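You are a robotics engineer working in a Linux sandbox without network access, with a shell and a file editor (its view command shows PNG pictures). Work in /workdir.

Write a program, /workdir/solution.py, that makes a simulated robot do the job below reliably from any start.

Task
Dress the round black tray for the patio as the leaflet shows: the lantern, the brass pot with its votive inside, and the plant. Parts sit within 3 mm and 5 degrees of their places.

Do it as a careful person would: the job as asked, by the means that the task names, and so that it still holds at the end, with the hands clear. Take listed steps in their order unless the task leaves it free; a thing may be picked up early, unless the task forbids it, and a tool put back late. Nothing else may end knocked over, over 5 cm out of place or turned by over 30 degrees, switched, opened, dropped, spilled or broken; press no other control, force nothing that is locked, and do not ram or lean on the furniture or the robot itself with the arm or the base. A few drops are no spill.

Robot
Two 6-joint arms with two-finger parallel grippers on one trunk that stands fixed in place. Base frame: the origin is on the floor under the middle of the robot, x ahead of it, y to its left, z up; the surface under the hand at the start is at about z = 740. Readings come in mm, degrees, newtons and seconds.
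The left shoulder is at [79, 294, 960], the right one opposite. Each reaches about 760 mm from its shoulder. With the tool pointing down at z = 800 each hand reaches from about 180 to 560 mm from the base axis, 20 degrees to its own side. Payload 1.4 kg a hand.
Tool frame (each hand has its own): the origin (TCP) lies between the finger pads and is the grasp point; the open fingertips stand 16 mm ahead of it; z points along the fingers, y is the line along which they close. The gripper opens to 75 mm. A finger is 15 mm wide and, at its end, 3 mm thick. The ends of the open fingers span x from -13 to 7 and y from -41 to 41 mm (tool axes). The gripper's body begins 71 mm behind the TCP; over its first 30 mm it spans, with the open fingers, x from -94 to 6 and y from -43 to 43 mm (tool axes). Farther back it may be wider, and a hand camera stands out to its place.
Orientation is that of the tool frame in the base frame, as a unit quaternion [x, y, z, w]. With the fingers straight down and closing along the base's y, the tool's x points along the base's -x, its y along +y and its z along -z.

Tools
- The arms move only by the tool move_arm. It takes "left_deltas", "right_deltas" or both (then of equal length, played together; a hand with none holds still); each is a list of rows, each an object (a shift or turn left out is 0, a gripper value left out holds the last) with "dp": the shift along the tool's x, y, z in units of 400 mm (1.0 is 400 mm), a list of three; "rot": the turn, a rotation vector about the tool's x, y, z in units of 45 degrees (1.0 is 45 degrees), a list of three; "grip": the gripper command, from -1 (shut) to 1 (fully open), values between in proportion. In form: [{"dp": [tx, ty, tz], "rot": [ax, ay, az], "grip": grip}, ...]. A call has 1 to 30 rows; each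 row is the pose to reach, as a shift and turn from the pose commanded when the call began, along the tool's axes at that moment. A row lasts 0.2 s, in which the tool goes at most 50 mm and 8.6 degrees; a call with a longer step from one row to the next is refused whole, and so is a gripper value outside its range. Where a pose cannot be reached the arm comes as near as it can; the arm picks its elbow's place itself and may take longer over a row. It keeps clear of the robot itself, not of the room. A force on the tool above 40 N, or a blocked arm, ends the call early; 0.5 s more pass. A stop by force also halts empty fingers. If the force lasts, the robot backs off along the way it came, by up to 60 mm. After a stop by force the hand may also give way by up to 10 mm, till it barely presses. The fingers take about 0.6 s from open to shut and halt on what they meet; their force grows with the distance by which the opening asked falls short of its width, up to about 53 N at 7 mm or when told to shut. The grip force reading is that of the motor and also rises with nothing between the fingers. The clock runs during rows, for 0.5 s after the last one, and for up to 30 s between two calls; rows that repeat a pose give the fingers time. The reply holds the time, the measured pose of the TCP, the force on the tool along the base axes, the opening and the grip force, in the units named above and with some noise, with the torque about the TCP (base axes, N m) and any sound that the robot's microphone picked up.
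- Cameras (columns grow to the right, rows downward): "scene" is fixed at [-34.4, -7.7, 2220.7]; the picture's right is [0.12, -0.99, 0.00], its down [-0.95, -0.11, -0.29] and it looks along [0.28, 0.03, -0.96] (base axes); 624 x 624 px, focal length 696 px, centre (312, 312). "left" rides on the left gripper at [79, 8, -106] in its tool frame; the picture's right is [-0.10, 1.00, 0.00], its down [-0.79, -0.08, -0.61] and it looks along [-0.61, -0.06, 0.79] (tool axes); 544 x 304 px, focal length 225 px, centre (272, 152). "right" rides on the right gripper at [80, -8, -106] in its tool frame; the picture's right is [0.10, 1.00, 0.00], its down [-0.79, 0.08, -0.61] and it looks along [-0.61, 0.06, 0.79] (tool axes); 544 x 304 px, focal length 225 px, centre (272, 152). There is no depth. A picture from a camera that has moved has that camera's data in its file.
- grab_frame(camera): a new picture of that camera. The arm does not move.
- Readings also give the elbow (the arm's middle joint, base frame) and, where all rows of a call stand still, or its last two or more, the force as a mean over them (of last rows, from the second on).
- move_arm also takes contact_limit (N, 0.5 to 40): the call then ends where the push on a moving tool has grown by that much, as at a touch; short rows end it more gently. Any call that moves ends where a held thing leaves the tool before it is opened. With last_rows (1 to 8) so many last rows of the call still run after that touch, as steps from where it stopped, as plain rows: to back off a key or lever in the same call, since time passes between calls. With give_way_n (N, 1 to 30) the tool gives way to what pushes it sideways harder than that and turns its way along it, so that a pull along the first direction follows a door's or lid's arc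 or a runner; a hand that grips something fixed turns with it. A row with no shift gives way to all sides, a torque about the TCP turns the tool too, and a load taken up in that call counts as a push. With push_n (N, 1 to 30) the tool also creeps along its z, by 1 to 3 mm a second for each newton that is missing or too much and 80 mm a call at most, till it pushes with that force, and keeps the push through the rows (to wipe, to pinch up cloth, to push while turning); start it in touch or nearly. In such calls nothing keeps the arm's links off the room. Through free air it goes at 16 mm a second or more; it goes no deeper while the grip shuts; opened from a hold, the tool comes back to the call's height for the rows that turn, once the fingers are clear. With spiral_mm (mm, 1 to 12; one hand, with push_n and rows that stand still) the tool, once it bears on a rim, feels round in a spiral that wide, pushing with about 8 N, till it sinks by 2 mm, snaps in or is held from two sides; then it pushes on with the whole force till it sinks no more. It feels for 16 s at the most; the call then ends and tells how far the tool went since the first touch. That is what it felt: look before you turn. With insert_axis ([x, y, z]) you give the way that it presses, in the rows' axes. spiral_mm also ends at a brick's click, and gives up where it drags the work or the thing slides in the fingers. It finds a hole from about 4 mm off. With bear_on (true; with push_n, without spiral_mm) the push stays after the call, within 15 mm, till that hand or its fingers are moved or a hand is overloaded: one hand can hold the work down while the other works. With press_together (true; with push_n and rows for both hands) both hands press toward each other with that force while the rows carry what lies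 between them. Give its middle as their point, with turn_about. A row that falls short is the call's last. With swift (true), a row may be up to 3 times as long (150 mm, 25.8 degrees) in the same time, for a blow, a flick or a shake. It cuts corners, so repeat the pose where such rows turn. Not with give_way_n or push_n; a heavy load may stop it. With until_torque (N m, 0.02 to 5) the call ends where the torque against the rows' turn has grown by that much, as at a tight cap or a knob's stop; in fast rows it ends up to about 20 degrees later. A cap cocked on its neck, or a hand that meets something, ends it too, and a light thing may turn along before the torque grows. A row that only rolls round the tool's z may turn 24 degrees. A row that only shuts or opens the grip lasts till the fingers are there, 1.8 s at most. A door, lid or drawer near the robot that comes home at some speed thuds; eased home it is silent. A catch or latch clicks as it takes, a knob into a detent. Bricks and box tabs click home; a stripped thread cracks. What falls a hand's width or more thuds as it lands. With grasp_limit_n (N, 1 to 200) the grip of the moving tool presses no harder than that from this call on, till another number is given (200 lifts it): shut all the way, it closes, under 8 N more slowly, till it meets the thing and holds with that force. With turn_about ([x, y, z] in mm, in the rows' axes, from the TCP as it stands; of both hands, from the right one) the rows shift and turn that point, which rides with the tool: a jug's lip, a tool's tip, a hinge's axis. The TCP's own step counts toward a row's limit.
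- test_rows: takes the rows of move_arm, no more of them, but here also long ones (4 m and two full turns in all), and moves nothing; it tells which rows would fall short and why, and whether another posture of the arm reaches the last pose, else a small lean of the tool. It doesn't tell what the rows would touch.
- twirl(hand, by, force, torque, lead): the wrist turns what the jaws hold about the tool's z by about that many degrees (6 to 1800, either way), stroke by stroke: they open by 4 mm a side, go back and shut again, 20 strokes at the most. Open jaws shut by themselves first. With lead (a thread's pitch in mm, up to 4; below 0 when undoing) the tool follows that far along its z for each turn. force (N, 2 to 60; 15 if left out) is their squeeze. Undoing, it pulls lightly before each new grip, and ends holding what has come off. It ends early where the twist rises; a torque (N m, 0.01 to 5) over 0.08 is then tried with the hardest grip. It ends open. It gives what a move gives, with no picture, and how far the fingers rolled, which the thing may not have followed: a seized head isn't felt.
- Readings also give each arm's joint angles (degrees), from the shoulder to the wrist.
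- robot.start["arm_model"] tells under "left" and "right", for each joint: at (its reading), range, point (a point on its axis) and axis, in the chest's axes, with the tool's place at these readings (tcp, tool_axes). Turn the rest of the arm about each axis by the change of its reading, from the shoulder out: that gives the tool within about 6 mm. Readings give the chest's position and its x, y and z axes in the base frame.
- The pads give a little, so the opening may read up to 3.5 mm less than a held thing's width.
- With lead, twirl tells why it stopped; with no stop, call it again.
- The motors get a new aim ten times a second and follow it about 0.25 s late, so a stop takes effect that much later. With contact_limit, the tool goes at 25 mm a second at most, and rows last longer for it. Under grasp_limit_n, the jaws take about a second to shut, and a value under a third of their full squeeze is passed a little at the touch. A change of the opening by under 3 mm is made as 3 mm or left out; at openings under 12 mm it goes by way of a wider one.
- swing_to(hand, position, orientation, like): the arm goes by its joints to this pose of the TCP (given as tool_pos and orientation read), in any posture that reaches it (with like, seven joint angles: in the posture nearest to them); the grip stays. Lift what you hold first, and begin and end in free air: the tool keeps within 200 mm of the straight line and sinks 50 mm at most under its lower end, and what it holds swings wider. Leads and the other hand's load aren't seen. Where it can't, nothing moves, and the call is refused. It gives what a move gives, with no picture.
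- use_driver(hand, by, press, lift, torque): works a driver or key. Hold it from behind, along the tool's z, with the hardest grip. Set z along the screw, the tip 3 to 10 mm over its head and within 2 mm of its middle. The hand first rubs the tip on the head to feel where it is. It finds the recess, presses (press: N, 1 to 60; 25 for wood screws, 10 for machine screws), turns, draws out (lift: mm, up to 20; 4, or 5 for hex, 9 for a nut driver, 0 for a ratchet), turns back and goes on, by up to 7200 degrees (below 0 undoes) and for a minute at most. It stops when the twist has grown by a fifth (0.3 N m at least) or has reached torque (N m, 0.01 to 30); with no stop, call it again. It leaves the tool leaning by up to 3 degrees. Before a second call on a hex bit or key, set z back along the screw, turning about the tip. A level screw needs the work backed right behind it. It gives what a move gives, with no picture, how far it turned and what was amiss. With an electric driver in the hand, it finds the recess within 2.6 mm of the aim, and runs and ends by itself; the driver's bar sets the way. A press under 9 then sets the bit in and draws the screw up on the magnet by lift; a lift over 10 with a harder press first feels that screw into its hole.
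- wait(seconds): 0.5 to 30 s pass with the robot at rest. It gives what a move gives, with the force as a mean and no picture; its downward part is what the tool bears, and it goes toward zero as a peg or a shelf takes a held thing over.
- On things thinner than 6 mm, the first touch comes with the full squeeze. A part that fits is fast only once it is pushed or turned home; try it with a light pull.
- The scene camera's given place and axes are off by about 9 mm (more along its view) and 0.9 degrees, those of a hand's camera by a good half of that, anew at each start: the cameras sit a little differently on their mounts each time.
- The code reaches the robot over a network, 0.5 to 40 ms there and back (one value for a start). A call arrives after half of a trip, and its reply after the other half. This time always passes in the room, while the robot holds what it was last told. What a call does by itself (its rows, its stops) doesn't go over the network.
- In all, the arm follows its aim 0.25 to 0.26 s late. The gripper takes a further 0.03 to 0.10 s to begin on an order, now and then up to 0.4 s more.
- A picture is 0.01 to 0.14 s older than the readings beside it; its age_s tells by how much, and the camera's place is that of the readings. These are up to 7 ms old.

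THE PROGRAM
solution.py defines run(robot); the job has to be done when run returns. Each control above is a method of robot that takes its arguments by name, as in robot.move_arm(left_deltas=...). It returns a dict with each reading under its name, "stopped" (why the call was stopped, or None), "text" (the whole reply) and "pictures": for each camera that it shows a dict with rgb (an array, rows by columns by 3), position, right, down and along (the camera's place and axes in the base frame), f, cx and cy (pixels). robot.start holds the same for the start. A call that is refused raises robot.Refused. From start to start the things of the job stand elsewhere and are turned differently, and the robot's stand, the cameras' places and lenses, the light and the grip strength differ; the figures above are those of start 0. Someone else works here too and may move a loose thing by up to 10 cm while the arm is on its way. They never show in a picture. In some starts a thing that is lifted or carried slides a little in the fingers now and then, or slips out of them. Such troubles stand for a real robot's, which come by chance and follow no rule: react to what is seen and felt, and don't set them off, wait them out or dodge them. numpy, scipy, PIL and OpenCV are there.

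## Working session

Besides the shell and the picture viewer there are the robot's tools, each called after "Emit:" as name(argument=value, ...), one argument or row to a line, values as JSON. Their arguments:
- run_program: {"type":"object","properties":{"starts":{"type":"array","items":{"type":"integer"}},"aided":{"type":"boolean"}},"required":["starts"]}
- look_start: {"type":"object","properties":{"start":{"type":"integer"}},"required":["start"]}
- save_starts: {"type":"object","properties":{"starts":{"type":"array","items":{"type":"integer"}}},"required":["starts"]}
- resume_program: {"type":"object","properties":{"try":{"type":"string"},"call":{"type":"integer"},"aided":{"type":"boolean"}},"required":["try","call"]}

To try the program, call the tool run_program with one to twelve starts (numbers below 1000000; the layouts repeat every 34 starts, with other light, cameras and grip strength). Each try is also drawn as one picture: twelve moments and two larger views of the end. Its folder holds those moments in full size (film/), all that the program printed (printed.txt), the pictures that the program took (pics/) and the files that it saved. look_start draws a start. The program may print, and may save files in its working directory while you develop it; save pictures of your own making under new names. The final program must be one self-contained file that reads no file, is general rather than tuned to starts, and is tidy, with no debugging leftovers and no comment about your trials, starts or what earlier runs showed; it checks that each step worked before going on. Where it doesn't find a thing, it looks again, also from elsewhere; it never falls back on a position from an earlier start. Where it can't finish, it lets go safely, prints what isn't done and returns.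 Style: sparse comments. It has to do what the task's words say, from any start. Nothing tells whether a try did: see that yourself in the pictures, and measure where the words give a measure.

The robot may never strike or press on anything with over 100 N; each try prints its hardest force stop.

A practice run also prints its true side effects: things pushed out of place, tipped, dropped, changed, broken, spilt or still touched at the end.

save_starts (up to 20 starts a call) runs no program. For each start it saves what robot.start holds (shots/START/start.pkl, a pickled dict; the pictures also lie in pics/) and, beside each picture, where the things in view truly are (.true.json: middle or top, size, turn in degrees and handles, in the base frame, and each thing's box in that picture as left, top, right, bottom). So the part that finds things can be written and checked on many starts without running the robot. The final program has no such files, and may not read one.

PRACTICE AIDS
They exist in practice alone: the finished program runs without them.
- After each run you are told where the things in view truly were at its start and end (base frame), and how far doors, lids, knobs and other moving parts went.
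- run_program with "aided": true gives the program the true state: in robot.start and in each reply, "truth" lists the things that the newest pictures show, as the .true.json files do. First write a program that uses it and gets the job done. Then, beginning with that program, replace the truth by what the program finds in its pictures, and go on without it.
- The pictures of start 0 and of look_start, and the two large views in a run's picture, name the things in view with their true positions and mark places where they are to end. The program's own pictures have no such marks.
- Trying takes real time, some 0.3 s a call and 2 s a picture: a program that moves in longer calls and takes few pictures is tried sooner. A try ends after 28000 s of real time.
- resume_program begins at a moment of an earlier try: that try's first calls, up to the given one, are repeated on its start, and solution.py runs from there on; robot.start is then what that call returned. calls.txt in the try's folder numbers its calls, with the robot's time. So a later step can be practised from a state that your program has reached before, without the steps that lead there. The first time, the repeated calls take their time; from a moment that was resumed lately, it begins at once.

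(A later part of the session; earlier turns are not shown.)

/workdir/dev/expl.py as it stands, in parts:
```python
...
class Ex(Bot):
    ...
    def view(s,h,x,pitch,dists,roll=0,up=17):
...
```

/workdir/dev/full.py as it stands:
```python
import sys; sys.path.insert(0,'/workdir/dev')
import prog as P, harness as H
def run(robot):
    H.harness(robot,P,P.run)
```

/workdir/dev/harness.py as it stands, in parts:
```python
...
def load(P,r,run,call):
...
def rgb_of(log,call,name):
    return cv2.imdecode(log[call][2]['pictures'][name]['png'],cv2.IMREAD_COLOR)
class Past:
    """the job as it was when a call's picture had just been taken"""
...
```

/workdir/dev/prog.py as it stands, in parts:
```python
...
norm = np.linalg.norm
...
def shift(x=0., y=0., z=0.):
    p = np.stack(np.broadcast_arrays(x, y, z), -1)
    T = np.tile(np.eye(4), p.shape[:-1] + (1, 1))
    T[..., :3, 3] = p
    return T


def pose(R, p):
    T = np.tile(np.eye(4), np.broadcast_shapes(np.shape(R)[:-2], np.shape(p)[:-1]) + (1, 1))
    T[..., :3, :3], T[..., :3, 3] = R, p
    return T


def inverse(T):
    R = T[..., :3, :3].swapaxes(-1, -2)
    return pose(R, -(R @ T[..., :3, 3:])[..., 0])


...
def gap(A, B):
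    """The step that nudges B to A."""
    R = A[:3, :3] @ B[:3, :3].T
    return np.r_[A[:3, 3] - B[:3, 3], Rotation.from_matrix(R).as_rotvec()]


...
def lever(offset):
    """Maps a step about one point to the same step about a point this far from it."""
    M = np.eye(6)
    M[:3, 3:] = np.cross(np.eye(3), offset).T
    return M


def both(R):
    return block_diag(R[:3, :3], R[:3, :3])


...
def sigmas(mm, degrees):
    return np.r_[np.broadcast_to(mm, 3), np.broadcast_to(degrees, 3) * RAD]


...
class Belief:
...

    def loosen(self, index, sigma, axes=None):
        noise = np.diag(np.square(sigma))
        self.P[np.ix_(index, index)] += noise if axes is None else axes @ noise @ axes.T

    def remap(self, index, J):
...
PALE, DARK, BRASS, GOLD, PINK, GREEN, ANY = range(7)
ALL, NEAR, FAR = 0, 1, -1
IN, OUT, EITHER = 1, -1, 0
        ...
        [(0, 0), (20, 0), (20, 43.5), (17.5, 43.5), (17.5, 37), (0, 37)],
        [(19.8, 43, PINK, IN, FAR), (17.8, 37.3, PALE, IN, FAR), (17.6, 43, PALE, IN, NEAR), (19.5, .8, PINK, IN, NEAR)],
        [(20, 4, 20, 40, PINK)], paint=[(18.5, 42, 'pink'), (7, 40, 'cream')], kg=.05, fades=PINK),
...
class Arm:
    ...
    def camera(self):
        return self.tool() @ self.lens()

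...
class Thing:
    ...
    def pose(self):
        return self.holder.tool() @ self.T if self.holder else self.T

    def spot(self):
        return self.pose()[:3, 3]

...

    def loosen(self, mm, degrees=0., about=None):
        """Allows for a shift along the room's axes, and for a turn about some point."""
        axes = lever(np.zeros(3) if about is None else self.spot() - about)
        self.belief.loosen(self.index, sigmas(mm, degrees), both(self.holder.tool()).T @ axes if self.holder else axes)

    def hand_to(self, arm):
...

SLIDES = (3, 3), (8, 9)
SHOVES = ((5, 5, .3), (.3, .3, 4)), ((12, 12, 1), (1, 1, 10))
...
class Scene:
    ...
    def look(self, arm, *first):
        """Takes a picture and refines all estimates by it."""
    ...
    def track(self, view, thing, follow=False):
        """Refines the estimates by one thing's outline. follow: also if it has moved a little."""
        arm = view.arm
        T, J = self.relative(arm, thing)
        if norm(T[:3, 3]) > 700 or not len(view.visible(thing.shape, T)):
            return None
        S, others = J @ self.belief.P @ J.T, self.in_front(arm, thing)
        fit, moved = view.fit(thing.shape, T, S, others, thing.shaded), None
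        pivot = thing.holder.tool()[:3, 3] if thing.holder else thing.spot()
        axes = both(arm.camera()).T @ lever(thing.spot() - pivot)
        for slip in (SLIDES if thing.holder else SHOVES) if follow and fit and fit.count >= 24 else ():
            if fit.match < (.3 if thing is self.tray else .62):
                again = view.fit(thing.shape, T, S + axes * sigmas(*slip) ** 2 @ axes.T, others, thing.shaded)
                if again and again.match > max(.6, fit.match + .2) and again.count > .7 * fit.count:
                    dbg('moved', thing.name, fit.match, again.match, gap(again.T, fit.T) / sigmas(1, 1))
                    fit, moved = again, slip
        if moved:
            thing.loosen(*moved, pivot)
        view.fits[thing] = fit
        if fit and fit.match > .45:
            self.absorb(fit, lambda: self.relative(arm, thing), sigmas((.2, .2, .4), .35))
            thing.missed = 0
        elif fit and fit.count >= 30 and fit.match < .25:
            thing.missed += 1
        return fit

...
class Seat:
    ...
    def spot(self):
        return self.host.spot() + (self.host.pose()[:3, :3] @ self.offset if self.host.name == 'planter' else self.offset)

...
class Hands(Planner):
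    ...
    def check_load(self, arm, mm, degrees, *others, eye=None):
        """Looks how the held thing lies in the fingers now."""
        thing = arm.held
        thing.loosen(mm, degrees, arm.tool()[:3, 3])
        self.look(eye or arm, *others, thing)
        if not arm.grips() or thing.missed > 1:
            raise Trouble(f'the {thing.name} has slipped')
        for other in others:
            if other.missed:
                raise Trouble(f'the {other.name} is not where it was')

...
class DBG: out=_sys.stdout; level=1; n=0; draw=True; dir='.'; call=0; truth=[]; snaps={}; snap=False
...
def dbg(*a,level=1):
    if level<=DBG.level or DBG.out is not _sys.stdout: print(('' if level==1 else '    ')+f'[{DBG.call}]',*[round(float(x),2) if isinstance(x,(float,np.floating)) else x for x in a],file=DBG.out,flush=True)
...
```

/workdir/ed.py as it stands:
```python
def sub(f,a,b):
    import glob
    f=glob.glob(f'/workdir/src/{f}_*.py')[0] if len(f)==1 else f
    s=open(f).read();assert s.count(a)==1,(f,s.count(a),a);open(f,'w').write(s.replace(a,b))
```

Emit:
run_program(
  starts=[0,2],
  aided=true,
)

```text
start 0: the program ran to its end; ended at 354 s after 179 calls; force stops 0; side effects: none; picture: runs/021_start0/film.png
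truly, at the start (base frame, mm): round tray middle [345.0, 45.0, 750.0], turned -90.0 degrees; lantern base middle [237.0, 296.0, 754.0], turned -89.0 degrees; battery candle middle [556.0, 369.0, 785.0], turned -37.0 degrees; lattice sleeve middle [396.0, 442.0, 815.0], turned -142.0 degrees; lantern lid middle [202.0, 462.0, 761.0], turned -90.0 degrees; brass pot middle [224.0, -193.0, 771.0], turned 2.0 degrees; scented votive middle [368.0, 277.0, 762.0], turned 28.0 degrees; pot lid middle [239.0, -432.0, 762.0], turned -163.0 degrees; round planter middle [368.0, -211.0, 789.0], turned -21.0 degrees; boxwood sprig middle [594.0, -375.0, 763.0], turned 6.0 degrees; boxwood sprig middle [574.0, -221.0, 762.0], turned 127.0 degrees; boxwood sprig middle [203.0, -292.0, 762.0], turned 39.0 degrees; boxwood sprig middle [528.0, -315.0, 763.0], turned -135.0 degrees; sprig block middle [410.0, -360.0, 760.0], turned -90.0 degrees; tray leaflet middle [675.0, 59.0, 873.0], turned -91.0 degrees
truly, at the end (base frame, mm): round tray middle [345.0, 45.0, 750.0], turned -90.0 degrees; lantern base middle [237.0, 296.0, 754.0], turned -89.0 degrees; battery candle middle [556.0, 369.0, 785.0], turned -37.0 degrees; lattice sleeve middle [396.0, 442.0, 815.0], turned -142.0 degrees; lantern lid middle [202.0, 462.0, 761.0], turned -90.0 degrees; brass pot middle [224.0, -193.0, 771.0], turned 2.0 degrees; scented votive middle [368.0, 277.0, 762.0], turned 28.0 degrees; pot lid middle [239.0, -432.0, 762.0], turned -163.0 degrees; round planter middle [368.0, -211.0, 789.0], turned -21.0 degrees; boxwood sprig middle [594.0, -375.0, 763.0], turned 6.0 degrees; boxwood sprig middle [574.0, -221.0, 762.0], turned 127.0 degrees; boxwood sprig middle [203.0, -292.0,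 762.0], turned 39.0 degrees; boxwood sprig middle [528.0, -315.0, 763.0], turned -135.0 degrees; sprig block middle [410.0, -360.0, 760.0], turned -90.0 degrees; tray leaflet middle [675.0, 59.0, 873.0], turned -91.0 degrees; time plate middle [320.0, 695.0, 758.0], turned -90.0 degrees

start 2: the program ran to its end; ended at 358 s after 179 calls; force stops 0; side effects: none; picture: runs/021_start2/film.png
truly, at the start (base frame, mm): round tray middle [338.0, -26.0, 750.0], turned 0.0 degrees; lantern base middle [239.0, 254.0, 754.0], turned -97.0 degrees; battery candle middle [402.0, 330.0, 785.0], turned -40.0 degrees; lattice sleeve middle [569.0, 349.0, 815.0], turned -143.0 degrees; lantern lid middle [283.0, 460.0, 761.0], turned -152.0 degrees; brass pot middle [244.0, -311.0, 771.0], turned 26.0 degrees; scented votive middle [376.0, 192.0, 762.0], turned 18.0 degrees; pot lid middle [209.0, -465.0, 762.0], turned -172.0 degrees; round planter middle [405.0, -260.0, 789.0], turned -90.0 degrees; boxwood sprig middle [568.0, -281.0, 762.0], turned 34.0 degrees; boxwood sprig middle [532.0, -402.0, 762.0], turned -136.0 degrees; boxwood sprig middle [334.0, -510.0, 763.0], turned 1.0 degrees; boxwood sprig middle [529.0, -506.0, 762.0], turned -91.0 degrees; sprig block middle [410.0, -410.0, 760.0], turned -90.0 degrees; tray leaflet middle [672.0, -2.0, 873.0], turned -89.0 degrees
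truly, at the end (base frame, mm): round tray middle [338.0, -26.0, 750.0], turned 0.0 degrees; lantern base middle [239.0, 254.0, 754.0], turned -97.0 degrees; battery candle middle [402.0, 330.0, 785.0], turned -40.0 degrees; lattice sleeve middle [569.0, 349.0, 815.0], turned -143.0 degrees; lantern lid middle [283.0, 460.0, 761.0], turned -152.0 degrees; brass pot middle [244.0, -311.0, 771.0], turned 26.0 degrees; scented votive middle [376.0, 192.0, 762.0], turned 18.0 degrees; pot lid middle [209.0, -465.0, 762.0], turned -172.0 degrees; round planter middle [405.0, -260.0, 789.0], turned -90.0 degrees; boxwood sprig middle [568.0, -281.0, 762.0], turned 34.0 degrees; boxwood sprig middle [532.0, -402.0, 762.0], turned -136.0 degrees; boxwood sprig middle [334.0, -510.0, 763.0], turned 1.0 degrees; boxwood sprig middle [529.0, -506.0, 762.0], turned -91.0 degrees; tray leaflet middle [672.0, -2.0, 873.0], turned -89.0 degrees; sprig block middle [410.0, -410.0, 760.0], turned -90.0 degrees; time plate middle [320.0, 645.0, 758.0], turned -90.0 degrees
```

```bash
cd /workdir && cat > t50.py <<'EOF'
import pickle,numpy as np,glob,sys
np.set_printoptions(precision=2,suppress=True,linewidth=200)
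for f in sorted(glob.glob(f'runs/{sys.argv[1]}*/land.pkl')):
    out=pickle.load(open(f,'rb'));print(f)
    for key in dict.fromkeys((o[0],o[1]) for o in out):
        R=[o for o in out if (o[0],o[1])==key]
        e=np.array([o[7][:3] for o in R]);dq=np.degrees([o[4]-o[3] for o in R])
        print(key[0][:2],f'{key[1]:7s}','mean',e.mean(0),'sd',e.std(0,ddof=1),'| q mean',dq.mean(0),'sd',dq.std(0,ddof=1))
EOF
python t50.py 021
```

```text
runs/021_start0/land.pkl
(340, 60) slow    mean [ 0.34 -0.71 -0.43] sd [1.   0.92 1.08] | q mean [-0.04 -0.01  0.11 -0.02 -0.14  0.01] sd [0.16 0.09 0.24 0.26 0.11 0.19]
(340, 60) mid     mean [-0.6  -0.24 -1.01] sd [0.79 0.53 1.34] | q mean [ 0.05  0.11  0.03  0.09 -0.01  0.03] sd [0.12 0.09 0.25 0.23 0.02 0.15]
(340, 60) fast    mean [-1.17 -0.28 -0.71] sd [0.9  0.87 1.62] | q mean [ 0.09  0.08  0.01  0.21 -0.01  0.11] sd [0.06 0.18 0.42 0.2  0.02 0.09]
(340, 60) step    mean [-0.84 -1.01 -1.36] sd [0.86 0.54 1.18] | q mean [ 0.02  0.01  0.27  0.05 -0.01 -0.02] sd [0.11 0.15 0.28 0.19 0.03 0.15]
(340, 60) hop     mean [-0.13 -0.65 -0.67] sd [0.54 0.64 0.51] | q mean [-0.03 -0.06  0.25 -0.09 -0.09  0.24] sd [0.12 0.18 0.28 0.23 0.14 0.15]
(340, 60) dither  mean [-0.63 -0.93 -0.67] sd [0.4  0.52 1.1 ] | q mean [ 0.   -0.08  0.27  0.01 -0.01 -0.04] sd [0.03 0.08 0.24 0.15 0.03 0.07]
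(400, -120) slow    mean [-0.57  0.72 -0.95] sd [0.53 0.46 0.82] | q mean [ 0.18 -0.01  0.23 -0.22 -0.1   0.04] sd [0.08 0.09 0.25 0.27 0.12 0.12]
(400, -120) mid     mean [-0.36 -0.38 -0.29] sd [0.5  0.65 0.89] | q mean [ 0.02 -0.05  0.13 -0.02 -0.08 -0.07] sd [0.13 0.1  0.29 0.29 0.08 0.09]
(400, -120) fast    mean [-0.4  -0.3  -0.86] sd [0.56 0.71 0.85] | q mean [ 0.   -0.    0.19 -0.1  -0.   -0.08] sd [0.15 0.18 0.28 0.33 0.06 0.18]
(400, -120) step    mean [-1.47 -0.23 -1.35] sd [0.97 0.59 1.04] | q mean [ 0.11  0.04  0.23  0.08 -0.06 -0.02] sd [0.12 0.23 0.3  0.15 0.05 0.1 ]
(400, -120) hop     mean [-0.37 -1.22 -1.31] sd [0.68 0.58 0.58] | q mean [-0.1   0.1   0.14  0.05 -0.11  0.12] sd [0.1  0.13 0.22 0.14 0.13 0.08]
(400, -120) dither  mean [-0.   -0.48  0.19] sd [0.35 0.44 0.69] | q mean [-0.01 -0.04  0.02  0.04 -0.1  -0.07] sd [0.07 0.11 0.1  0.07 0.05 0.06]
runs/021_start2/land.pkl
(340, 60) slow    mean [-0.36  0.42 -0.74] sd [0.97 0.77 1.26] | q mean [ 0.02  0.16 -0.1   0.06  0.15 -0.01] sd [0.12 0.1  0.26 0.22 0.08 0.17]
(340, 60) mid     mean [-0.51  0.56 -0.12] sd [0.94 0.39 1.19] | q mean [ 0.04  0.04 -0.04 -0.    0.14  0.03] sd [0.13 0.07 0.22 0.19 0.12 0.16]
(340, 60) fast    mean [-0.65  0.39  0.19] sd [0.27 0.55 1.42] | q mean [ 0.07 -0.07  0.08 -0.05  0.    0.2 ] sd [0.06 0.11 0.19 0.14 0.12 0.14]
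(340, 60) step    mean [-0.23  0.13  0.28] sd [0.65 1.2  1.98] | q mean [ 0.02  0.12 -0.27  0.26  0.06 -0.06] sd [0.13 0.18 0.32 0.16 0.09 0.1 ]
(340, 60) hop     mean [-0.31  0.17 -1.53] sd [0.88 0.99 1.21] | q mean [ 0.01  0.32 -0.2   0.18  0.07  0.14] sd [0.1  0.22 0.49 0.3  0.06 0.15]
(340, 60) dither  mean [-1.09 -0.1  -2.26] sd [0.29 0.64 1.14] | q mean [0.06 0.21 0.15 0.02 0.11 0.06] sd [0.04 0.23 0.32 0.17 0.11 0.09]
(400, -120) slow    mean [ 0.3   0.69 -0.25] sd [0.42 0.83 0.4 ] | q mean [ 0.04  0.03  0.03 -0.17  0.02  0.15] sd [0.13 0.1  0.14 0.15 0.09 0.17]
(400, -120) mid     mean [ 1.05 -0.03  0.98] sd [0.44 0.87 0.96] | q mean [-0.05 -0.1  -0.06 -0.14 -0.08 -0.  ] sd [0.15 0.13 0.22 0.19 0.08 0.06]
(400, -120) fast    mean [ 0.57 -0.03  0.1 ] sd [0.43 0.27 0.77] | q mean [-0.05 -0.03  0.03 -0.15  0.01  0.02] sd [0.07 0.11 0.17 0.18 0.07 0.11]
(400, -120) step    mean [-0.69  0.16 -0.34] sd [0.92 1.04 0.75] | q mean [ 0.05 -0.09  0.2  -0.09  0.06 -0.01] sd [0.13 0.16 0.33 0.17 0.05 0.12]
(400, -120) hop     mean [ 0.83 -0.03 -0.04] sd [0.59 0.76 0.82] | q mean [-0.11  0.18 -0.24  0.08  0.08  0.1 ] sd [0.11 0.11 0.26 0.22 0.05 0.16]
(400, -120) dither  mean [-0.34  0.18 -0.64] sd [0.25 0.54 0.54] | q mean [-0.04  0.06  0.05 -0.01  0.17  0.16] sd [0.08 0.07 0.1  0.09 0.1  0.11]
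```

```bash
cd /workdir
grep -E "look|true|lifted|gripped|moved" runs/018_start1/log.txt | awk -F'[][]' '($2+0>=143 && $2+0<=161) || ($2+0>=225 && $2+0<=266)' | cut -c1-210; ls runs/018_start1/v1[45]*; cat tools_m.py 2>/dev/null | head -30
```

```text
[144] look 62 left vote:142/92 slee:55/96 land:120/85
[144]      | votive true [427 396 762] t0 y-7 err [11.7 -2.2 -0.1] t0.0
[147] gripped votive 38.9
[148] look 63 left vote:89/94 slee:62/94 land:163/86
[148]      | votive true [427 396 762] t0 y-7 err [13.  -2.9  0.7] t0.4
[150] look 64 left vote:91/97 slee:69/84 land:166/88
[150]      | votive true [428 396 786] t0 y-7 err [12.3 -3.1  0.3] t0.3
[150] lifted votive 38.9 [ 0.9  -0.18 -1.14  0.22  0.45  2.08]
[153] look 65 left pott:260/98 vote:90/67 tray:141/96 leat:36/92 lane:87/86 plar:61/93 cane:58/100 blok:91/98 sprg:22/95
[153]      | pot true [366  89 776] t0 y109 err [13.1 -2.  -0.4] t0.2 | votive true [368  89 840] t0 y-119 err [11.5 -1.9  1. ] t0.1
[155] moved votive 0.17 0.64 [ 0.53 -4.84 -5.9   0.78 -2.15  2.51]
[155] look 66 left pott:247/94 vote:96/64 tray:124/93 leat:28/100 lane:49/86 plar:34/100 cane:42/100 blok:70/96 sprg:22/100
[155]      | pot true [366  89 776] t0 y109 err [13.1 -2.  -0.4] t0.2 | votive true [367  89 787] t1 y-120 err [4.2 1.5 5.4] t1.9
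[157] look 67 left pott:240/90 vote:97/66 tray:127/88 leat:28/96 lane:47/81 plar:39/100 cane:40/100 blok:68/90 sprg:22/86
[157]      | pot true [366  89 776] t0 y109 err [13.2 -2.  -0.5] t0.1 | votive true [370  86 780] t2 y-119 err [3.8 2.8 6.5] t1.9
[159] look 68 left pott:239/92 vote:92/60 tray:127/86 leat:28/100 lane:48/81 plar:42/100 cane:39/100 blok:70/86 sprg:22/82
[159]      | pot true [366  89 776] t0 y109 err [13.2 -2.  -0.5] t0.1 | votive true [371  86 781] t3 y-119 err [2.7 3.2 6. ] t1.8
[161] look 69 left pott:237/91 vote:90/62 tray:125/78 leat:28/100 lane:50/84 plar:41/100 cane:39/100 blok:70/91 sprg:22/91
[161]      | pot true [366  89 776] t0 y109 err [13.2 -2.  -0.5] t0.1 | votive true [371  86 780] t3 y-119 err [2.4 3.5 6.9] t1.6
[225] look 101 left pott:245/83 vote:92/40 tray:127/65 leat:32/88 lane:84/73 plar:37/95 cane:31/100 blok:60/92 sprg:22/77
[225]      | pot true [376  86 776] t0 y108 err [10.  -1.8 -0.9] t0.1 | votive true [385  81 781] t4 y-120 err [-3.9  5.1  9.5] t1.3
[227] moved votive 0.29 0.63 [ 0.56  1.75 14.3  -4.19 -5.95  7.55]
[227] look 102 left vote:99/63 tray:43/51 land:48/46 slee:32/91 lane:127/80
[227]      | votive true [400 325 771] t5 y-89 err [ 4.5 -2.9  4.1] t4.4
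[231] look 103 left vote:123/79 tray:63/73 land:53/75 leat:19/100 slee:22/100 lane:162/76
[231]      | votive true [395 325 762] t0 y-89 err [10.1 -2.6  1.7] t0.4
[233] look 104 left vote:90/96 tray:94/86 leat:19/100 slee:33/100 pott:37/46 lane:184/87 cane:42/90
[233]      | votive true [395 325 762] t0 y-89 err [10.6 -2.4  2. ] t0.3
[235] look 105 left vote:115/94 tray:40/98 leat:25/32 slee:51/88 pott:69/97 lane:94/81 cane:53/94
[235]      | votive true [395 325 762] t0 y-89 err [10.7 -2.3  1.7] t0.3
[237] look 106 left vote:127/86 tray:33/76 leat:23/39 slee:50/84 pott:60/95 lane:79/77 cane:46/87
[237]      | votive true [395 325 762] t0 y-89 err [10.7 -2.2  1.6] t0.3
[239] look 107 left vote:140/72 tray:30/73 leat:17/0 slee:42/86 pott:40/85 lane:65/75 cane:34/88
[239]      | votive true [395 325 762] t0 y-89 err [10.7 -2.2  1.4] t0.2
[242] gripped votive 38.9
[243] look 108 left vote:94/66 tray:34/74 leat:16/6 slee:48/77 pott:39/69 lane:106/69 cane:19/74
[243]      | votive true [395 325 762] t0 y-89 err [11.5 -2.3 -0.2] t1.4
[245] look 109 left vote:91/69 tray:44/84 leat:23/39 slee:55/84 pott:59/95 lane:115/69
[245]      | votive true [394 325 787] t0 y-89 err [12.  -2.4 -1.1] t2.1
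[245] lifted votive 38.9 [-1.89 -0.39  2.1   1.79 -0.89 -0.9 ]
[247] look 110 left pott:268/96 vote:91/66 tray:139/94 leat:52/87 lane:146/86 plar:39/97 cane:39/100 blok:87/92 potd:17/47 sprg:20/100 sprg:15/87
[247]      | pot true [376  86 776] t0 y108 err [10.5 -1.7 -0.7] t0.1 | votive true [373  85 837] t2 y-109 err [11.8 -0.5  1.1] t0.9
[249] look 111 left pott:246/96 vote:89/70 tray:128/77 leat:37/97 lane:120/76 cane:23/100 blok:84/77 sprg:22/82 sprg:14/86
[249]      | pot true [376  86 776] t0 y108 err [10.7 -1.8 -0.7] t0.1 | votive true [374  86 792] t2 y-109 err [11.4 -1.1  1.1] t0.6
[251] look 112 left pott:232/94 vote:76/63 tray:129/74 leat:32/100 lane:123/73 cane:18/94 blok:68/81 sprg:22/73 sprg:14/86
[251]      | pot true [376  86 776] t0 y108 err [10.7 -1.8 -0.7] t0.0 | votive true [376  85 782] t1 y-110 err [10.9 -0.8  1.5] t0.5
[253] look 113 left pott:216/93 vote:65/52 tray:124/69 leat:29/100 lane:107/78 cane:15/87 blok:62/87 sprg:22/64 sprg:14/86
[253]      | pot true [376  86 776] t0 y108 err [10.8 -1.9 -0.7] t0.0 | votive true [375  85 772] t1 y-110 err [11.2 -0.8  2. ] t0.5
[255] moved pot 0.33 0.94 [-0.15  0.65  1.63  0.16  0.87 -0.72]
[255] look 114 left pott:211/94 vote:64/75 tray:125/68 leat:28/100 lane:114/69 blok:63/79 sprg:22/68 sprg:14/86
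[255]      | pot true [377  84 776] t0 y108 err [12.7 -1.9 -0.8] t0.1 | votive true [378  83 772] t1 y-110 err [10.5 -0.3  1.9] t1.8
[258] look 115 left vote:100/86 tray:133/91 pott:259/99 leat:35/100 lane:118/88 cane:25/100 blok:62/82 potd:15/93 sprg:22/100 sprg:14/93
[258]      | votive true [378  84 772] t0 y-110 err [ 9.7 -0.5  3.3] t4.2
[260] look 116 left vote:85/64 tray:114/77 leat:24/96 pott:272/96 lane:213/85 plar:115/90
[260]      | votive true [378  84 772] t0 y-110 err [11.1 -1.5  2.8] t3.7
[264] moved votive 0.39 0.83 [-1.67  0.02 -2.91 -1.42  1.67 -0.26]
[264] look 117 right vote:102/83 tray:74/81 pott:271/94 lane:234/63 slee:30/63 cane:31/84
[264]      | votive true [378  84 772] t0 y-110 err [13.4 -5.4  3.4] t2.8
[266] look 118 right vote:110/82 tray:65/78 plar:55/62 pott:244/91 lane:237/59 slee:31/71 cane:32/88
[266]      | votive true [378  84 772] t0 y-110 err [13.2 -5.2  3.2] t2.3
runs/018_start1/v140.jpg
runs/018_start1/v142.jpg
runs/018_start1/v144.jpg
runs/018_start1/v148.jpg
runs/018_start1/v150.jpg
runs/018_start1/v153.jpg
runs/018_start1/v155.jpg
runs/018_start1/v157.jpg
runs/018_start1/v159.jpg
from PIL import Image
import sys
def mont(files,out,cols,scale=1.0,crop=None):
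    ims=[Image.open(f).convert('RGB') for f in files]
    if crop: ims=[i.crop(crop) for i in ims]
    if scale!=1: ims=[i.resize((int(i.width*scale),int(i.height*scale)),Image.LANCZOS) for i in ims]
    w=max(i.width for i in ims);h=max(i.height for i in ims)
    M=Image.new('RGB',(w*cols,h*((len(ims)+cols-1)//cols)))
    for k,i in enumerate(ims): M.paste(i,((k%cols)*w,(k//cols)*h))
    M.save(out)
```

```bash
cd /workdir && cat > t51.py <<'EOF'
import sys;sys.path.insert(0,'/workdir/dev')
import harness as H,cv2,numpy as np,pickle
p=H.Past(sys.argv[1]);ims=[]
for c in map(int,sys.argv[2].split(',')):
    n=list(p.log[c][2]['pictures'])[0];raw=H.rgb_of(p.log,c,n)[...,::-1]
    x0,y0,x1,y1=map(int,sys.argv[3].split(',')) if len(sys.argv)>3 else (0,0,544,304)
    a=cv2.resize(raw[y0:y1,x0:x1],None,fx=2,fy=2,interpolation=cv2.INTER_CUBIC);b=cv2.imread(f'{p.dir}/v{c:03d}.jpg')[2*y0:2*y1,2*x0:2*x1]
    ims.append(np.vstack([a,b]))
cv2.imwrite('tmp/m.png',np.hstack(ims))
EOF
python t51.py 018_start1 150,153,155,253 190,70,370,250
```

```text
(no output)
```

View /workdir/tmp/m.png

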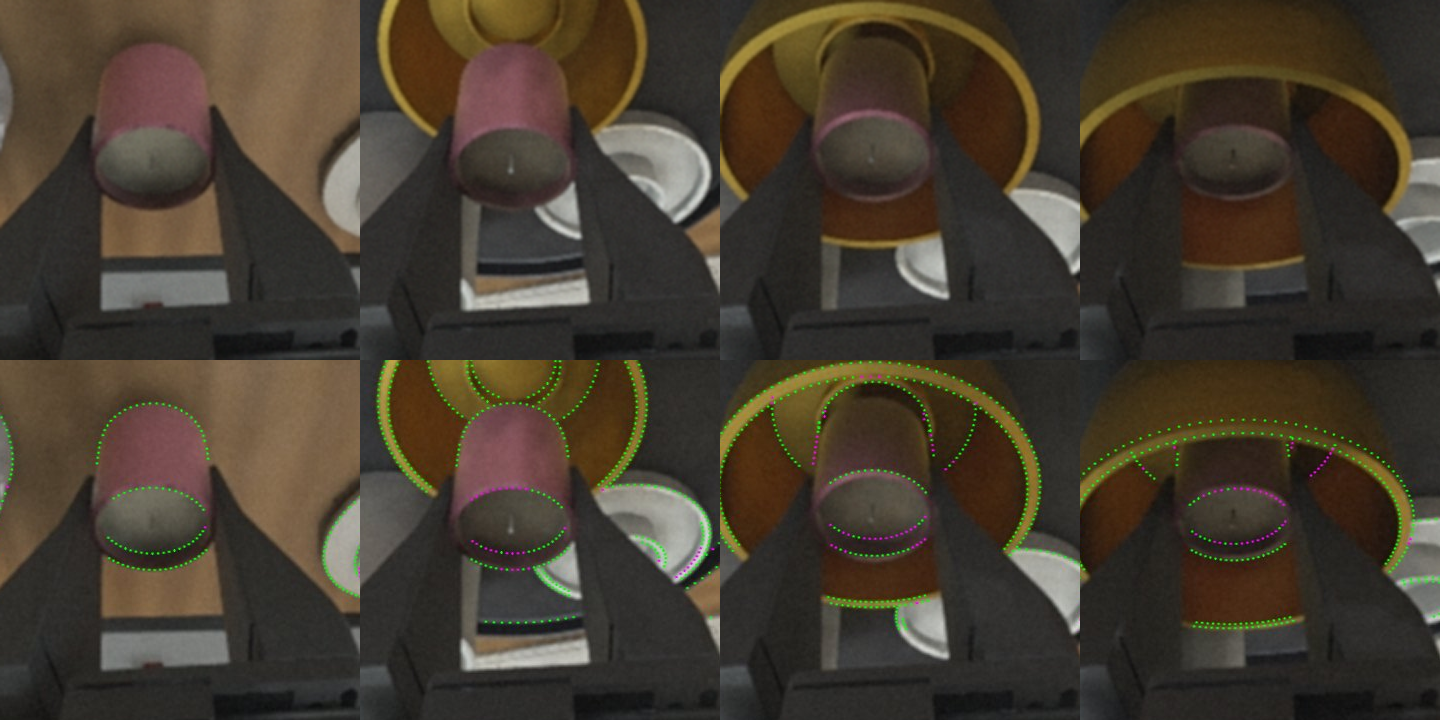

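```bash
cd /workdir && cp -r src tmp/src_021 && python - <<'EOF'
from ed import sub
sub('b',"(17.8, 37.3, PALE, IN, FAR), (17.6, 43, PALE, IN, NEAR)","(17.8, 37.3, GREEN, IN, FAR), (17.6, 43, GREEN, IN, NEAR)")
sub('d','''    def loosen(self, mm, degrees=0., about=None):
        """Allows for a shift along the room's axes, and for a turn about some point."""
        axes = lever(np.zeros(3) if about is None else self.spot() - about)
        self.belief.loosen(self.index, sigmas(mm, degrees), both(self.holder.tool()).T @ axes if self.holder else axes)
''','''    def spread(self, mm, degrees, about=None):
        """The covariance of a shift and a turn about some point, along the room's axes. Fingers leave little play across them."""
        root = np.diag(sigmas(mm, degrees))
        if self.holder:
            tool = self.holder.tool()
            root, about = both(tool) * [1, .4, 1, .6, 1, .6] @ both(tool).T @ root, tool[:3, 3]
        root = lever(np.zeros(3) if about is None else self.spot() - about) @ root
        return root @ root.T

    def loosen(self, mm, degrees=0., about=None):
        axes = both(self.holder.tool()) if self.holder else np.eye(6)
        self.belief.P[np.ix_(self.index, self.index)] += axes.T @ self.spread(mm, degrees, about) @ axes
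''')
sub('a','''    def loosen(self, index, sigma, axes=None):
        noise = np.diag(np.square(sigma))
        self.P[np.ix_(index, index)] += noise if axes is None else axes @ noise @ axes.T
''','''    def loosen(self, index, sigma):
        self.P[index, index] += np.square(sigma)
''')
sub('e',"SLIDES = (3, 3), (8, 9)","SLIDES = ((1, 1, 3), 2), ((2, 2, 13), 3), ((7, 7, 9), 10)")
sub('e','''        pivot = thing.holder.tool()[:3, 3] if thing.holder else thing.spot()
        axes = both(arm.camera()).T @ lever(thing.spot() - pivot)
        for slip in (SLIDES if thing.holder else SHOVES) if follow and fit and fit.count >= 24 else ():
            if fit.match < (.3 if thing is self.tray else .62):
                again = view.fit(thing.shape, T, S + axes * sigmas(*slip) ** 2 @ axes.T, others, thing.shaded)
                if again and again.match > max(.6, fit.match + .2) and again.count > .7 * fit.count:
                    dbg('moved', thing.name, fit.match, again.match, gap(again.T, fit.T) / sigmas(1, 1))
                    fit, moved = again, slip
        if moved:
            thing.loosen(*moved, pivot)
''','''        slips, content, gain = (SLIDES, .8, .12) if thing.holder else (SHOVES, .3 if thing is self.tray else .62, .2)
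        axes = both(arm.camera())
        for slip in slips if follow and fit and fit.count >= 24 else ():
            if fit.match < content:
                again = view.fit(thing.shape, T, S + axes.T @ thing.spread(*slip) @ axes, others, thing.shaded)
                if again and again.match > max(.6, fit.match + gain) and again.count > .7 * fit.count:
                    dbg('moved', thing.name, fit.match, again.match, gap(again.T, fit.T) / sigmas(1, 1))
                    fit, moved = again, slip
        if moved:
            thing.loosen(*moved)
''')
sub('g',"thing.loosen(mm, degrees, arm.tool()[:3, 3])","thing.loosen((mm, mm, mm + .5), degrees)")
EOF
python build.py
cat > t52.py <<'EOF'
# synthetic slides on recorded held looks
import sys;sys.path.insert(0,'/workdir/dev')
import prog as P,harness as H,numpy as np,io,collections
from prog import *
DBG.draw=False;DBG.out=io.StringIO()
res=collections.defaultdict(list);rng=np.random.default_rng(0)
for run in sys.argv[1].split(','):
    p=H.Past(run);n=0
    for c in sorted(p.snaps):
        job,arm,first=p.at(c);held=[t for t in first if t.holder]
        if not held or (len(sys.argv)>2 and held[0].name not in sys.argv[2]): continue
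        if run=='018_start1' and 155<c<230: continue
        n+=1
        if n%2 and held[0].name!='votive' or held[0].name=='sprig' and n%4: continue
        job.leaflet=job.parts['leaflet'];t=held[0];v=job.look(arm,*first);ref=t.pose();f0=v.fits.get(t)
        job,arm,first=p.at(c);job.leaflet=job.parts['leaflet'];t=[t for t in first if t.holder][0]
        dz=rng.uniform(2,22);t.T=inverse(t.holder.tool())@shift(z=dz)@t.pose()
        v=job.look(arm,*first);e=t.pose()[:3,3]-ref[:3,3];f=v.fits.get(t)
        res[t.name].append((run[-1],c,arm is t.holder,dz,f0 and f0.match,f and f.match,f and f.count,e))
for k,R in res.items():
    bad=[r for r in R if norm(r[-1])>1.2]
    print(k,len(R),'bad',len(bad),'median match',np.median([r[4] or 0 for r in R]).round(2),'median err',np.median([norm(r[-1]) for r in R]).round(2))
    for r in bad[:8]: print('   ',*[round(float(x),2) if isinstance(x,(float,np.floating)) else x for x in r])
EOF
time python t52.py 018_start1,018_start2,018_start3
```

```text
planter 12 bad 2 median match 0.98 median err 0.13
    1 52 True 14.74 0.91 None None [-0.43 -0.01 14.98]
    2 57 True 4.11 0.99 0.96 307 [-1.08 -1.37  1.86]
pot 10 bad 0 median match 0.87 median err 0.16
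lantern base 11 bad 0 median match 0.63 median err 0.27
votive 28 bad 11 median match 0.79 median err 0.58
    1 249 True 2.67 0.73 0.64 89 [-0.7   0.57 -2.11]
    1 251 True 16.59 0.78 0.71 83 [ 3.47 -1.51 -2.06]
    1 255 True 19.26 0.69 0.64 66 [-0.1   0.3  -2.56]
    1 278 True 10.45 0.88 0.88 86 [-0.87 -1.15  0.98]
    2 172 True 16.22 0.74 0.76 99 [-0.52  0.71  2.17]
    2 176 True 4.3 0.78 0.68 78 [-1.83  2.02 -0.51]
    2 178 True 16.58 0.61 0.71 65 [0.19 0.41 2.09]
    3 157 True 13.21 0.59 None None [-0.18  0.05 13.13]
candle 10 bad 2 median match 0.99 median err 0.12
    1 312 True 21.94 0.95 0.68 85 [-0.81  0.57 21.96]
    3 135 True 13.72 1.0 0.84 86 [-3.38 -0.26  5.24]
sleeve 13 bad 0 median match 0.78 median err 0.22
pot lid 14 bad 4 median match 0.79 median err 0.36
    1 371 True 16.43 0.81 0.91 132 [0.93 1.16 0.49]
    3 281 True 18.6 0.55 0.62 134 [0.41 1.83 0.34]
    3 285 True 2.2 0.6 0.64 132 [0.49 1.3  0.24]
    3 297 True 15.05 0.61 0.68 133 [0.58 1.41 0.19]
lantern lid 8 bad 3 median match 0.67 median err 1.0
    1 392 True 12.51 0.67 0.7 232 [ 0.62 -0.42 -1.69]
    2 274 True 19.8 0.66 0.72 243 [ 0.56 -0.59 -1.65]
    3 326 True 20.88 0.6 0.61 236 [ 0.12 -0.66 -1.17]
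sprig 51 bad 46 median match 0.77 median err 6.67
    1 422 True 19.79 1.0 0.94 31 [ 0.11 -0.73  8.49]
    1 458 False 9.16 0.79 0.88 34 [-1.92  0.64  5.04]
    1 466 False 13.43 0.72 0.69 26 [ 0.01  0.05 13.41]
    1 514 True 8.44 0.94 0.84 56 [-2.76 -9.56  7.38]
    1 523 False 13.89 0.79 0.88 34 [-2.8   1.    2.23]
    1 531 False 8.76 0.77 0.77 26 [-0.08  0.21  8.83]
    1 578 True 9.83 0.94 0.92 52 [-0.74  0.75  1.55]
    1 607 True 19.81 0.6 0.67 48 [-2.54 -0.69  2.16]
real	1m39.864s
user	1m39.232s
sys	0m1.366s
```

```bash
cd /workdir && python t51.py 018_start1 450,454,460,466 190,10,370,190
```

```text
(no output)
```

View /workdir/tmp/m.png

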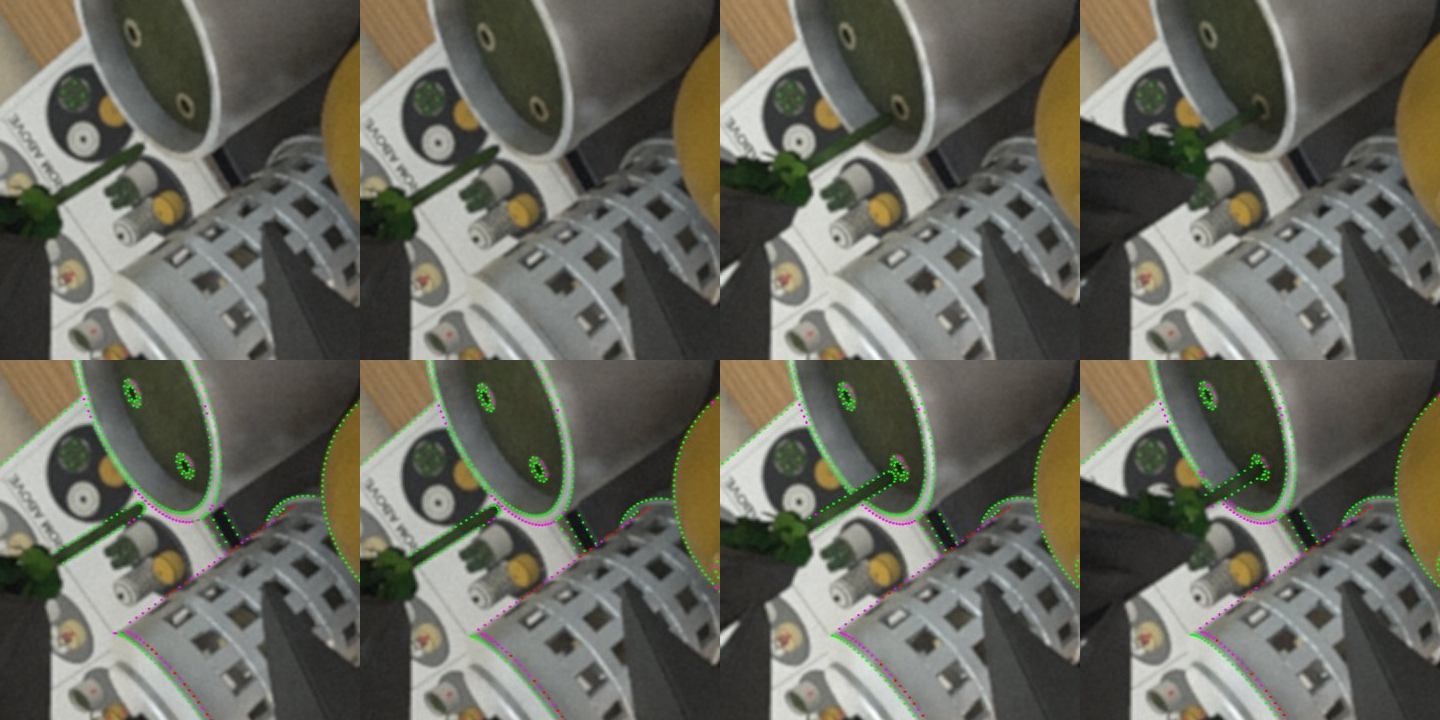

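```bash
cd /workdir && for r in 1 2; do echo == $r; grep -E "sprig true|moved sprig|lifted sprig|placed sprig|TROUBLE" runs/018_start$r/log.txt | awk -F'[][]' '($2+0>=280)' | sed -E 's/\| planter true[^|]*//' | sed -E 's/ +/ /g' | awk '{printf "%s\n",$0}' | grep -E "lifted|moved|placed|TROUBLE| t[0-9] y" | cut -c1-90 | head -75; done
```

```text
== 1
[422] lifted sprig 38.4 [ 0.3 0.58 0.56 -0.34 -0.06 0.42]
[444] lifted sprig 37.8 [ 1.03 0.23 0.63 -0.43 0.1 -0.08]
[447] | sprig true [482 -4 925] t1 y144 err [13.2 -2.6 -0.8] t0.1
[450] | sprig true [481 -4 924] t0 y144 err [14.9 -1.9 -1.5] t0.7
[452] | sprig true [481 -4 923] t0 y144 err [15. -1.8 -0.7] t0.5
[454] | sprig true [481 -4 923] t0 y144 err [15. -1.8 -1. ] t0.5
[456] | sprig true [480 -3 910] t1 y144 err [14.5 -1.5 -2.7] t0.9
[458] | sprig true [474 -7 902] t1 y145 err [15. -1.3 -3.3] t0.4
[460] | sprig true [474 -7 899] t1 y145 err [15. -2.1 -2.9] t0.7
[462] | sprig true [474 -8 897] t1 y145 err [13.9 -2.1 -2.6] t0.1
[464] | sprig true [476 -7 887] t1 y144 err [13.8 -2.3 -2.9] t0.3
[466] | sprig true [476 -8 875] t1 y144 err [14.1 -1.6 -2.4] t0.1
[469] | sprig true [474 -10 858] t2 y146 err [14.7 0.2 -0.3] t0.0
[471] placed sprig
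[487] lifted sprig 37.4 [-0.75 1.05 -1.51 -0.01 -0.18 -0.41]
[511] lifted sprig 38.4 [ 1.01 1.45 -1.96 -0.68 0.74 0.84]
[514] | sprig true [482 -62 922] t4 y174 err [12.7 -5.7 1.5] t3.1
[517] | sprig true [483 -60 923] t3 y175 err [13.4 -1.8 -3.7] t3.3
[519] | sprig true [483 -59 923] t3 y175 err [13.4 -2.5 -3.6] t3.5
[521] | sprig true [483 -59 923] t3 y175 err [13.7 -2.1 -3.9] t3.6
[523] | sprig true [478 -63 906] t0 y175 err [15.8 -0.9 -1.8] t1.0
[525] | sprig true [475 -57 900] t1 y175 err [15.2 -1.7 -1.8] t0.5
[527] | sprig true [474 -56 897] t2 y175 err [15.4 -2.2 -1.9] t0.5
[529] | sprig true [474 -57 896] t1 y175 err [15.2 -1.6 -1.8] t0.1
[531] | sprig true [475 -57 885] t1 y175 err [15. -1.4 -1.8] t0.3
[533] | sprig true [475 -57 874] t1 y175 err [15.1 -1.4 -1.6] t0.6
[536] | sprig true [476 -59 858] t2 y175 err [13.4 0.3 -0.3] t0.0
[538] placed sprig
[554] lifted sprig 37.4 [ 1.51 -0.84 0.05 0.15 0.24 -0.15]
[578] lifted sprig 36.1 [ 2.19 0.16 -1.02 0. 0.79 0.42]
[581] | sprig true [424 -6 924] t1 y125 err [13.1 -1.9 -1.1] t0.3
[581] TROUBLE the left camera finds no place to look from
[604] lifted sprig 36.1 [ 2.1 -0.04 0.85 0.03 0.54 0.38]
[607] | sprig true [425 -3 925] t1 y115 err [11.4 -2.1 0.2] t0.2
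[607] TROUBLE the left camera finds no place to look from
[630] lifted sprig 38.6 [-0.38 0.33 -0.84 0.19 -0.54 0.61]
[633] | sprig true [423 -5 926] t0 y105 err [13.9 -1.8 -0.4] t0.0
[633] TROUBLE the left camera finds no place to look from
[656] lifted sprig 38.0 [ 1.32 0.18 -1.8 -0.34 0.2 0.15]
[659] | sprig true [425 -4 925] t5 y114 err [10. -2.4 -0.4] t1.5
[659] TROUBLE the left camera finds no place to look from
[682] lifted sprig 36.3 [-0.33 0.2 2.09 0.76 -0.26 1.01]
[685] | sprig true [423 -4 926] t1 y126 err [13.8 -1.1 0.5] t1.3
[687] | sprig true [422 -4 923] t0 y126 err [13.5 -1.8 5.1] t0.3
[689] | sprig true [421 -4 923] t0 y126 err [14.6 -1.5 5.2] t0.2
[691] | sprig true [421 -4 922] t0 y126 err [14.2 -1.6 6.2] t0.1
[693] | sprig true [421 -2 902] t1 y126 err [13.4 -2.4 2.7] t0.5
[695] | sprig true [425 -8 894] t0 y126 err [13. -0.8 3.3] t0.2
[697] | sprig true [427 -9 891] t0 y126 err [12.4 -0.7 3.6] t0.1
[699] | sprig true [427 -8 881] t0 y126 err [13. -1.7 2.5] t0.1
[701] | sprig true [427 -9 867] t0 y126 err [12.5 -1.2 3.2] t0.1
[704] | sprig true [427 -8 858] t1 y126 err [12.9 -2.3 -0.5] t0.0
[705] placed sprig
[721] lifted sprig 5.7 [-0.93 -1.01 0.04 0.17 0.02 -0.05]
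[744] lifted sprig 37.4 [ 1.07 0.15 0.23 -0.33 0.26 0.06]
[747] | sprig true [422 -62 926] t1 y-176 err [14. -2. -1.2] t0.6
[749] | sprig true [422 -62 924] t1 y-176 err [13.6 -2.5 0.6] t1.0
[751] | sprig true [421 -62 924] t1 y-176 err [14.6 -2.5 0.4] t1.0
[753] | sprig true [421 -62 924] t1 y-176 err [14.6 -2.5 0.2] t1.0
[755] | sprig true [422 -61 906] t0 y-176 err [14.1 -2.1 -0.8] t0.4
[757] moved sprig 0.56 0.78 [-4.12 4.32 7.07 -2.68 -2.41 -1.01]
[757] | sprig true [426 -58 898] t0 y-176 err [17.2 -4.4 3.6] t3.8
[759] | sprig true [423 -54 892] t4 y-175 err [16.8 -4.2 4. ] t0.2
[761] | sprig true [423 -54 892] t4 y-175 err [17.4 -4.6 4.1] t0.5
[763] | sprig true [428 -50 892] t6 y-175 err [16.9 -4.1 1.9] t3.9
[765] | sprig true [423 -54 894] t4 y-175 err [17.1 -4.6 2.6] t1.0
[767] | sprig true [423 -54 894] t4 y-175 err [17.3 -5. 3. ] t1.4
[769] | sprig true [425 -54 896] t5 y-175 err [16.7 -4.6 2.7] t0.2
[771] | sprig true [424 -54 892] t5 y-175 err [17.4 -5.2 3.1] t0.4
[773] | sprig true [424 -54 892] t5 y-175 err [16.7 -4.9 3.5] t0.2
[775] | sprig true [427 -50 892] t5 y-175 err [18.2 -6. 2. ] t2.8
[777] | sprig true [422 -54 895] t6 y-175 err [17.3 -4.4 2.2] t0.3
[779] | sprig true [422 -54 895] t6 y-175 err [17.5 -4.7 2.2] t0.9
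[781] | sprig true [424 -54 898] t7 y-175 err [17.4 -4.9 1.6] t0.6
[783] | sprig true [424 -56 892] t6 y-175 err [17.6 -4.7 3.1] t0.2
== 2
[304] lifted sprig 37.2 [ 2.47 -1.79 -0.41 0.48 1.02 -0.89]
[307] | sprig true [378 -82 926] t3 y149 err [10.6 2. -1.7] t0.4
[309] | sprig true [377 -82 925] t3 y149 err [11.8 2.1 0.3] t3.0
[311] | sprig true [377 -82 925] t4 y149 err [11.8 1.9 -0.5] t3.0
[313] | sprig true [376 -82 924] t4 y149 err [12.9 1.9 0.5] t3.2
[315] | sprig true [376 -83 905] t0 y149 err [12.1 2.5 0.2] t0.9
[317] | sprig true [371 -86 898] t0 y149 err [12. 1.7 0.5] t0.5
[319] | sprig true [370 -86 896] t1 y149 err [12.6 2.3 0.3] t0.7
[321] | sprig true [369 -89 893] t1 y149 err [12.2 2.1 0.5] t1.0
[323] | sprig true [370 -87 894] t1 y149 err [12.2 2.3 0.3] t0.3
[325] | sprig true [370 -87 884] t1 y148 err [12.8 2.2 -0. ] t0.3
[327] | sprig true [370 -87 872] t1 y149 err [12.4 1.9 -1.2] t0.1
[330] | sprig true [369 -87 858] t0 y149 err [12.9 1.6 -0.1] t0.0
[331] placed sprig
[348] lifted sprig 38.8 [ 0.79 -0.35 0.56 0.28 0.63 -0.03]
[351] | sprig true [ 376 -138 925] t3 y137 err [12.9 -1.8 -1.8] t0.3
[354] | sprig true [ 375 -138 925] t3 y137 err [13.1 0.6 -0.2] t0.3
[357] | sprig true [ 374 -137 925] t3 y137 err [14.7 0.9 -1. ] t2.1
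[359] | sprig true [ 374 -137 925] t2 y137 err [14.4 0.7 -1. ] t2.2
[361] | sprig true [ 375 -140 905] t1 y137 err [12.8 1.6 -0.2] t0.2
[363] | sprig true [ 370 -136 899] t0 y137 err [12.5 2. -0.1] t0.2
[365] | sprig true [ 371 -136 894] t1 y137 err [12.4 1.4 0.3] t1.0
[367] | sprig true [ 369 -136 894] t1 y137 err [12.6 1.6 -0.3] t0.2
[369] | sprig true [ 369 -136 884] t0 y137 err [13.7 1.6 -0.9] t0.4
[371] | sprig true [ 369 -136 872] t0 y137 err [13. 1.9 -0.5] t0.2
[374] | sprig true [ 369 -136 858] t0 y137 err [12.9 1.7 -0.2] t0.0
[376] placed sprig
[389] TROUBLE no sprig is within reach
[405] lifted sprig 38.4 [ 0.56 -0.38 1.28 0.12 0.07 -0.33]
[429] lifted sprig 38.8 [-0.86 -0.14 1.97 0.06 -0.47 -0.1 ]
[432] | sprig true [318 -83 924] t1 y104 err [12.2 1.5 -0.3] t0.5
[432] TROUBLE the left camera finds no place to look from
[440] TROUBLE the right camera finds no place to look from
[456] lifted sprig 5.6 [ 1.46 -0.95 -0.4 0.01 0.1 0.02]
[472] moved sprig 0.17 0.75 [ -4.7 2.37 5.01 2.06 10.73 -12.34]
[474] moved sprig 0.28 0.83 [-2.06 -2.38 3.58 -4.72 -7.85 14.95]
[485] TROUBLE the sprig is not in the fingers
[489] moved sprig 0.0 0.83 [17.43 7.26 -3.55 0.82 -0.44 1.28]
[503] lifted sprig 36.3 [ 1.52 0.13 -0.77 0.07 1.42 0.44]
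[515] | sprig true [322 -78 902] t8 y-89 err [ 6.7 -2.8 1. ] t0.7
[517] | sprig true [327 -82 898] t8 y-89 err [ 6.3 -2.3 0.1] t0.1
[519] | sprig true [327 -82 895] t8 y-89 err [ 6.5 -2.9 0.1] t0.4
[521] | sprig true [327 -82 882] t8 y-89 err [ 6.4 -2.8 0.6] t0.1
[523] | sprig true [328 -82 873] t9 y-89 err [ 7.1 -1.8 -0. ] t0.7
[529] | sprig true [329 -78 903] t1 y-89 err [ 5.1 -6.8 -4. ] t0.7
[531] | sprig true [330 -78 900] t1 y-89 err [ 4.3 -7. -4.2] t0.4
[533] | sprig true [329 -76 892] t1 y-89 err [ 5.3 -6.8 -4.4] t0.8
[535] | sprig true [328 -78 901] t2 y-89 err [ 4. -7.3 -5.1] t3.2
[537] | sprig true [328 -78 901] t2 y-89 err [ 3.6 -8.3 -5.2] t4.6
[539] | sprig true [330 -76 904] t2 y-89 err [ 3.6 -8.1 -6.1] t0.6
[541] | sprig true [330 -77 901] t2 y-89 err [ 4.2 -7.2 -5.8] t0.8
[543] | sprig true [330 -78 900] t2 y-89 err [ 3.8 -7. -5.6] t0.5
[545] | sprig true [330 -77 900] t1 y-89 err [ 3.3 -8.3 -6.7] t0.6
[547] | sprig true [330 -77 892] t0 y-89 err [ 4.8 -6.8 -5.8] t0.4
[549] | sprig true [334 -73 892] t3 y-89 err [ 6.6 -5.7 -6.6] t3.0
[551] | sprig true [326 -77 901] t7 y-88 err [ 5.8 -5.7 -5.5] t1.6
[553] | sprig true [326 -77 902] t7 y-88 err [ 5.8 -5.5 -6.5] t1.7
[555] | sprig true [327 -80 902] t8 y-89 err [ 6.7 -5.6 -5.2] t0.3
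[557] | sprig true [327 -80 898] t9 y-89 err [ 5.8 -5.4 -5.1] t1.2
[559] | sprig true [327 -79 900] t8 y-89 err [ 6. -5.5 -5.6] t0.6
[561] | sprig true [328 -80 890] t7 y-89 err [ 6.1 -5. -5.5] t0.1
[563] | sprig true [327 -80 878] t9 y-89 err [ 7.1 -4.7 -5.4] t0.3
[564] TROUBLE the right arm cannot reach that far
[569] | sprig true [318 -88 858] t2 y-88 err [15.3 3.1 -0.2] t0.0
[571] | sprig true [318 -88 858] t2 y-88 err [15.3 3.1 -0.2] t0.0
[573] | sprig true [318 -88 858] t2 y-88 err [15.3 3.1 -0.2] t0.0
[575] | sprig true [318 -88 858] t2 y-88 err [15.3 3.1 -0.2] t0.0
[577] | sprig true [318 -88 858] t2 y-88 err [15.3 3.1 -0.2] t0.0
[581] | sprig true [318 -87 858] t2 y-89 err [15.3 2.1 -0.2] t0.0
[583] | sprig true [320 -87 904] t1 y-88 err [14.4 2.4 -0.7] t0.8
[583] lifted sprig 36.6 [-0.58 -0.98 -0.27 0.72 -0.42 -0.33]
[585] | sprig true [316 -84 923] t1 y-99 err [14.1 2.2 -0.2] t0.4
[585] TROUBLE the left camera finds no place to look from
[608] lifted sprig 38.1 [ 1.1 -0.11 0.9 -0.37 -0.18 -0.35]
[611] | sprig true [316 -82 923] t0 y-76 err [13.7 2.1 0.4] t0.2
```

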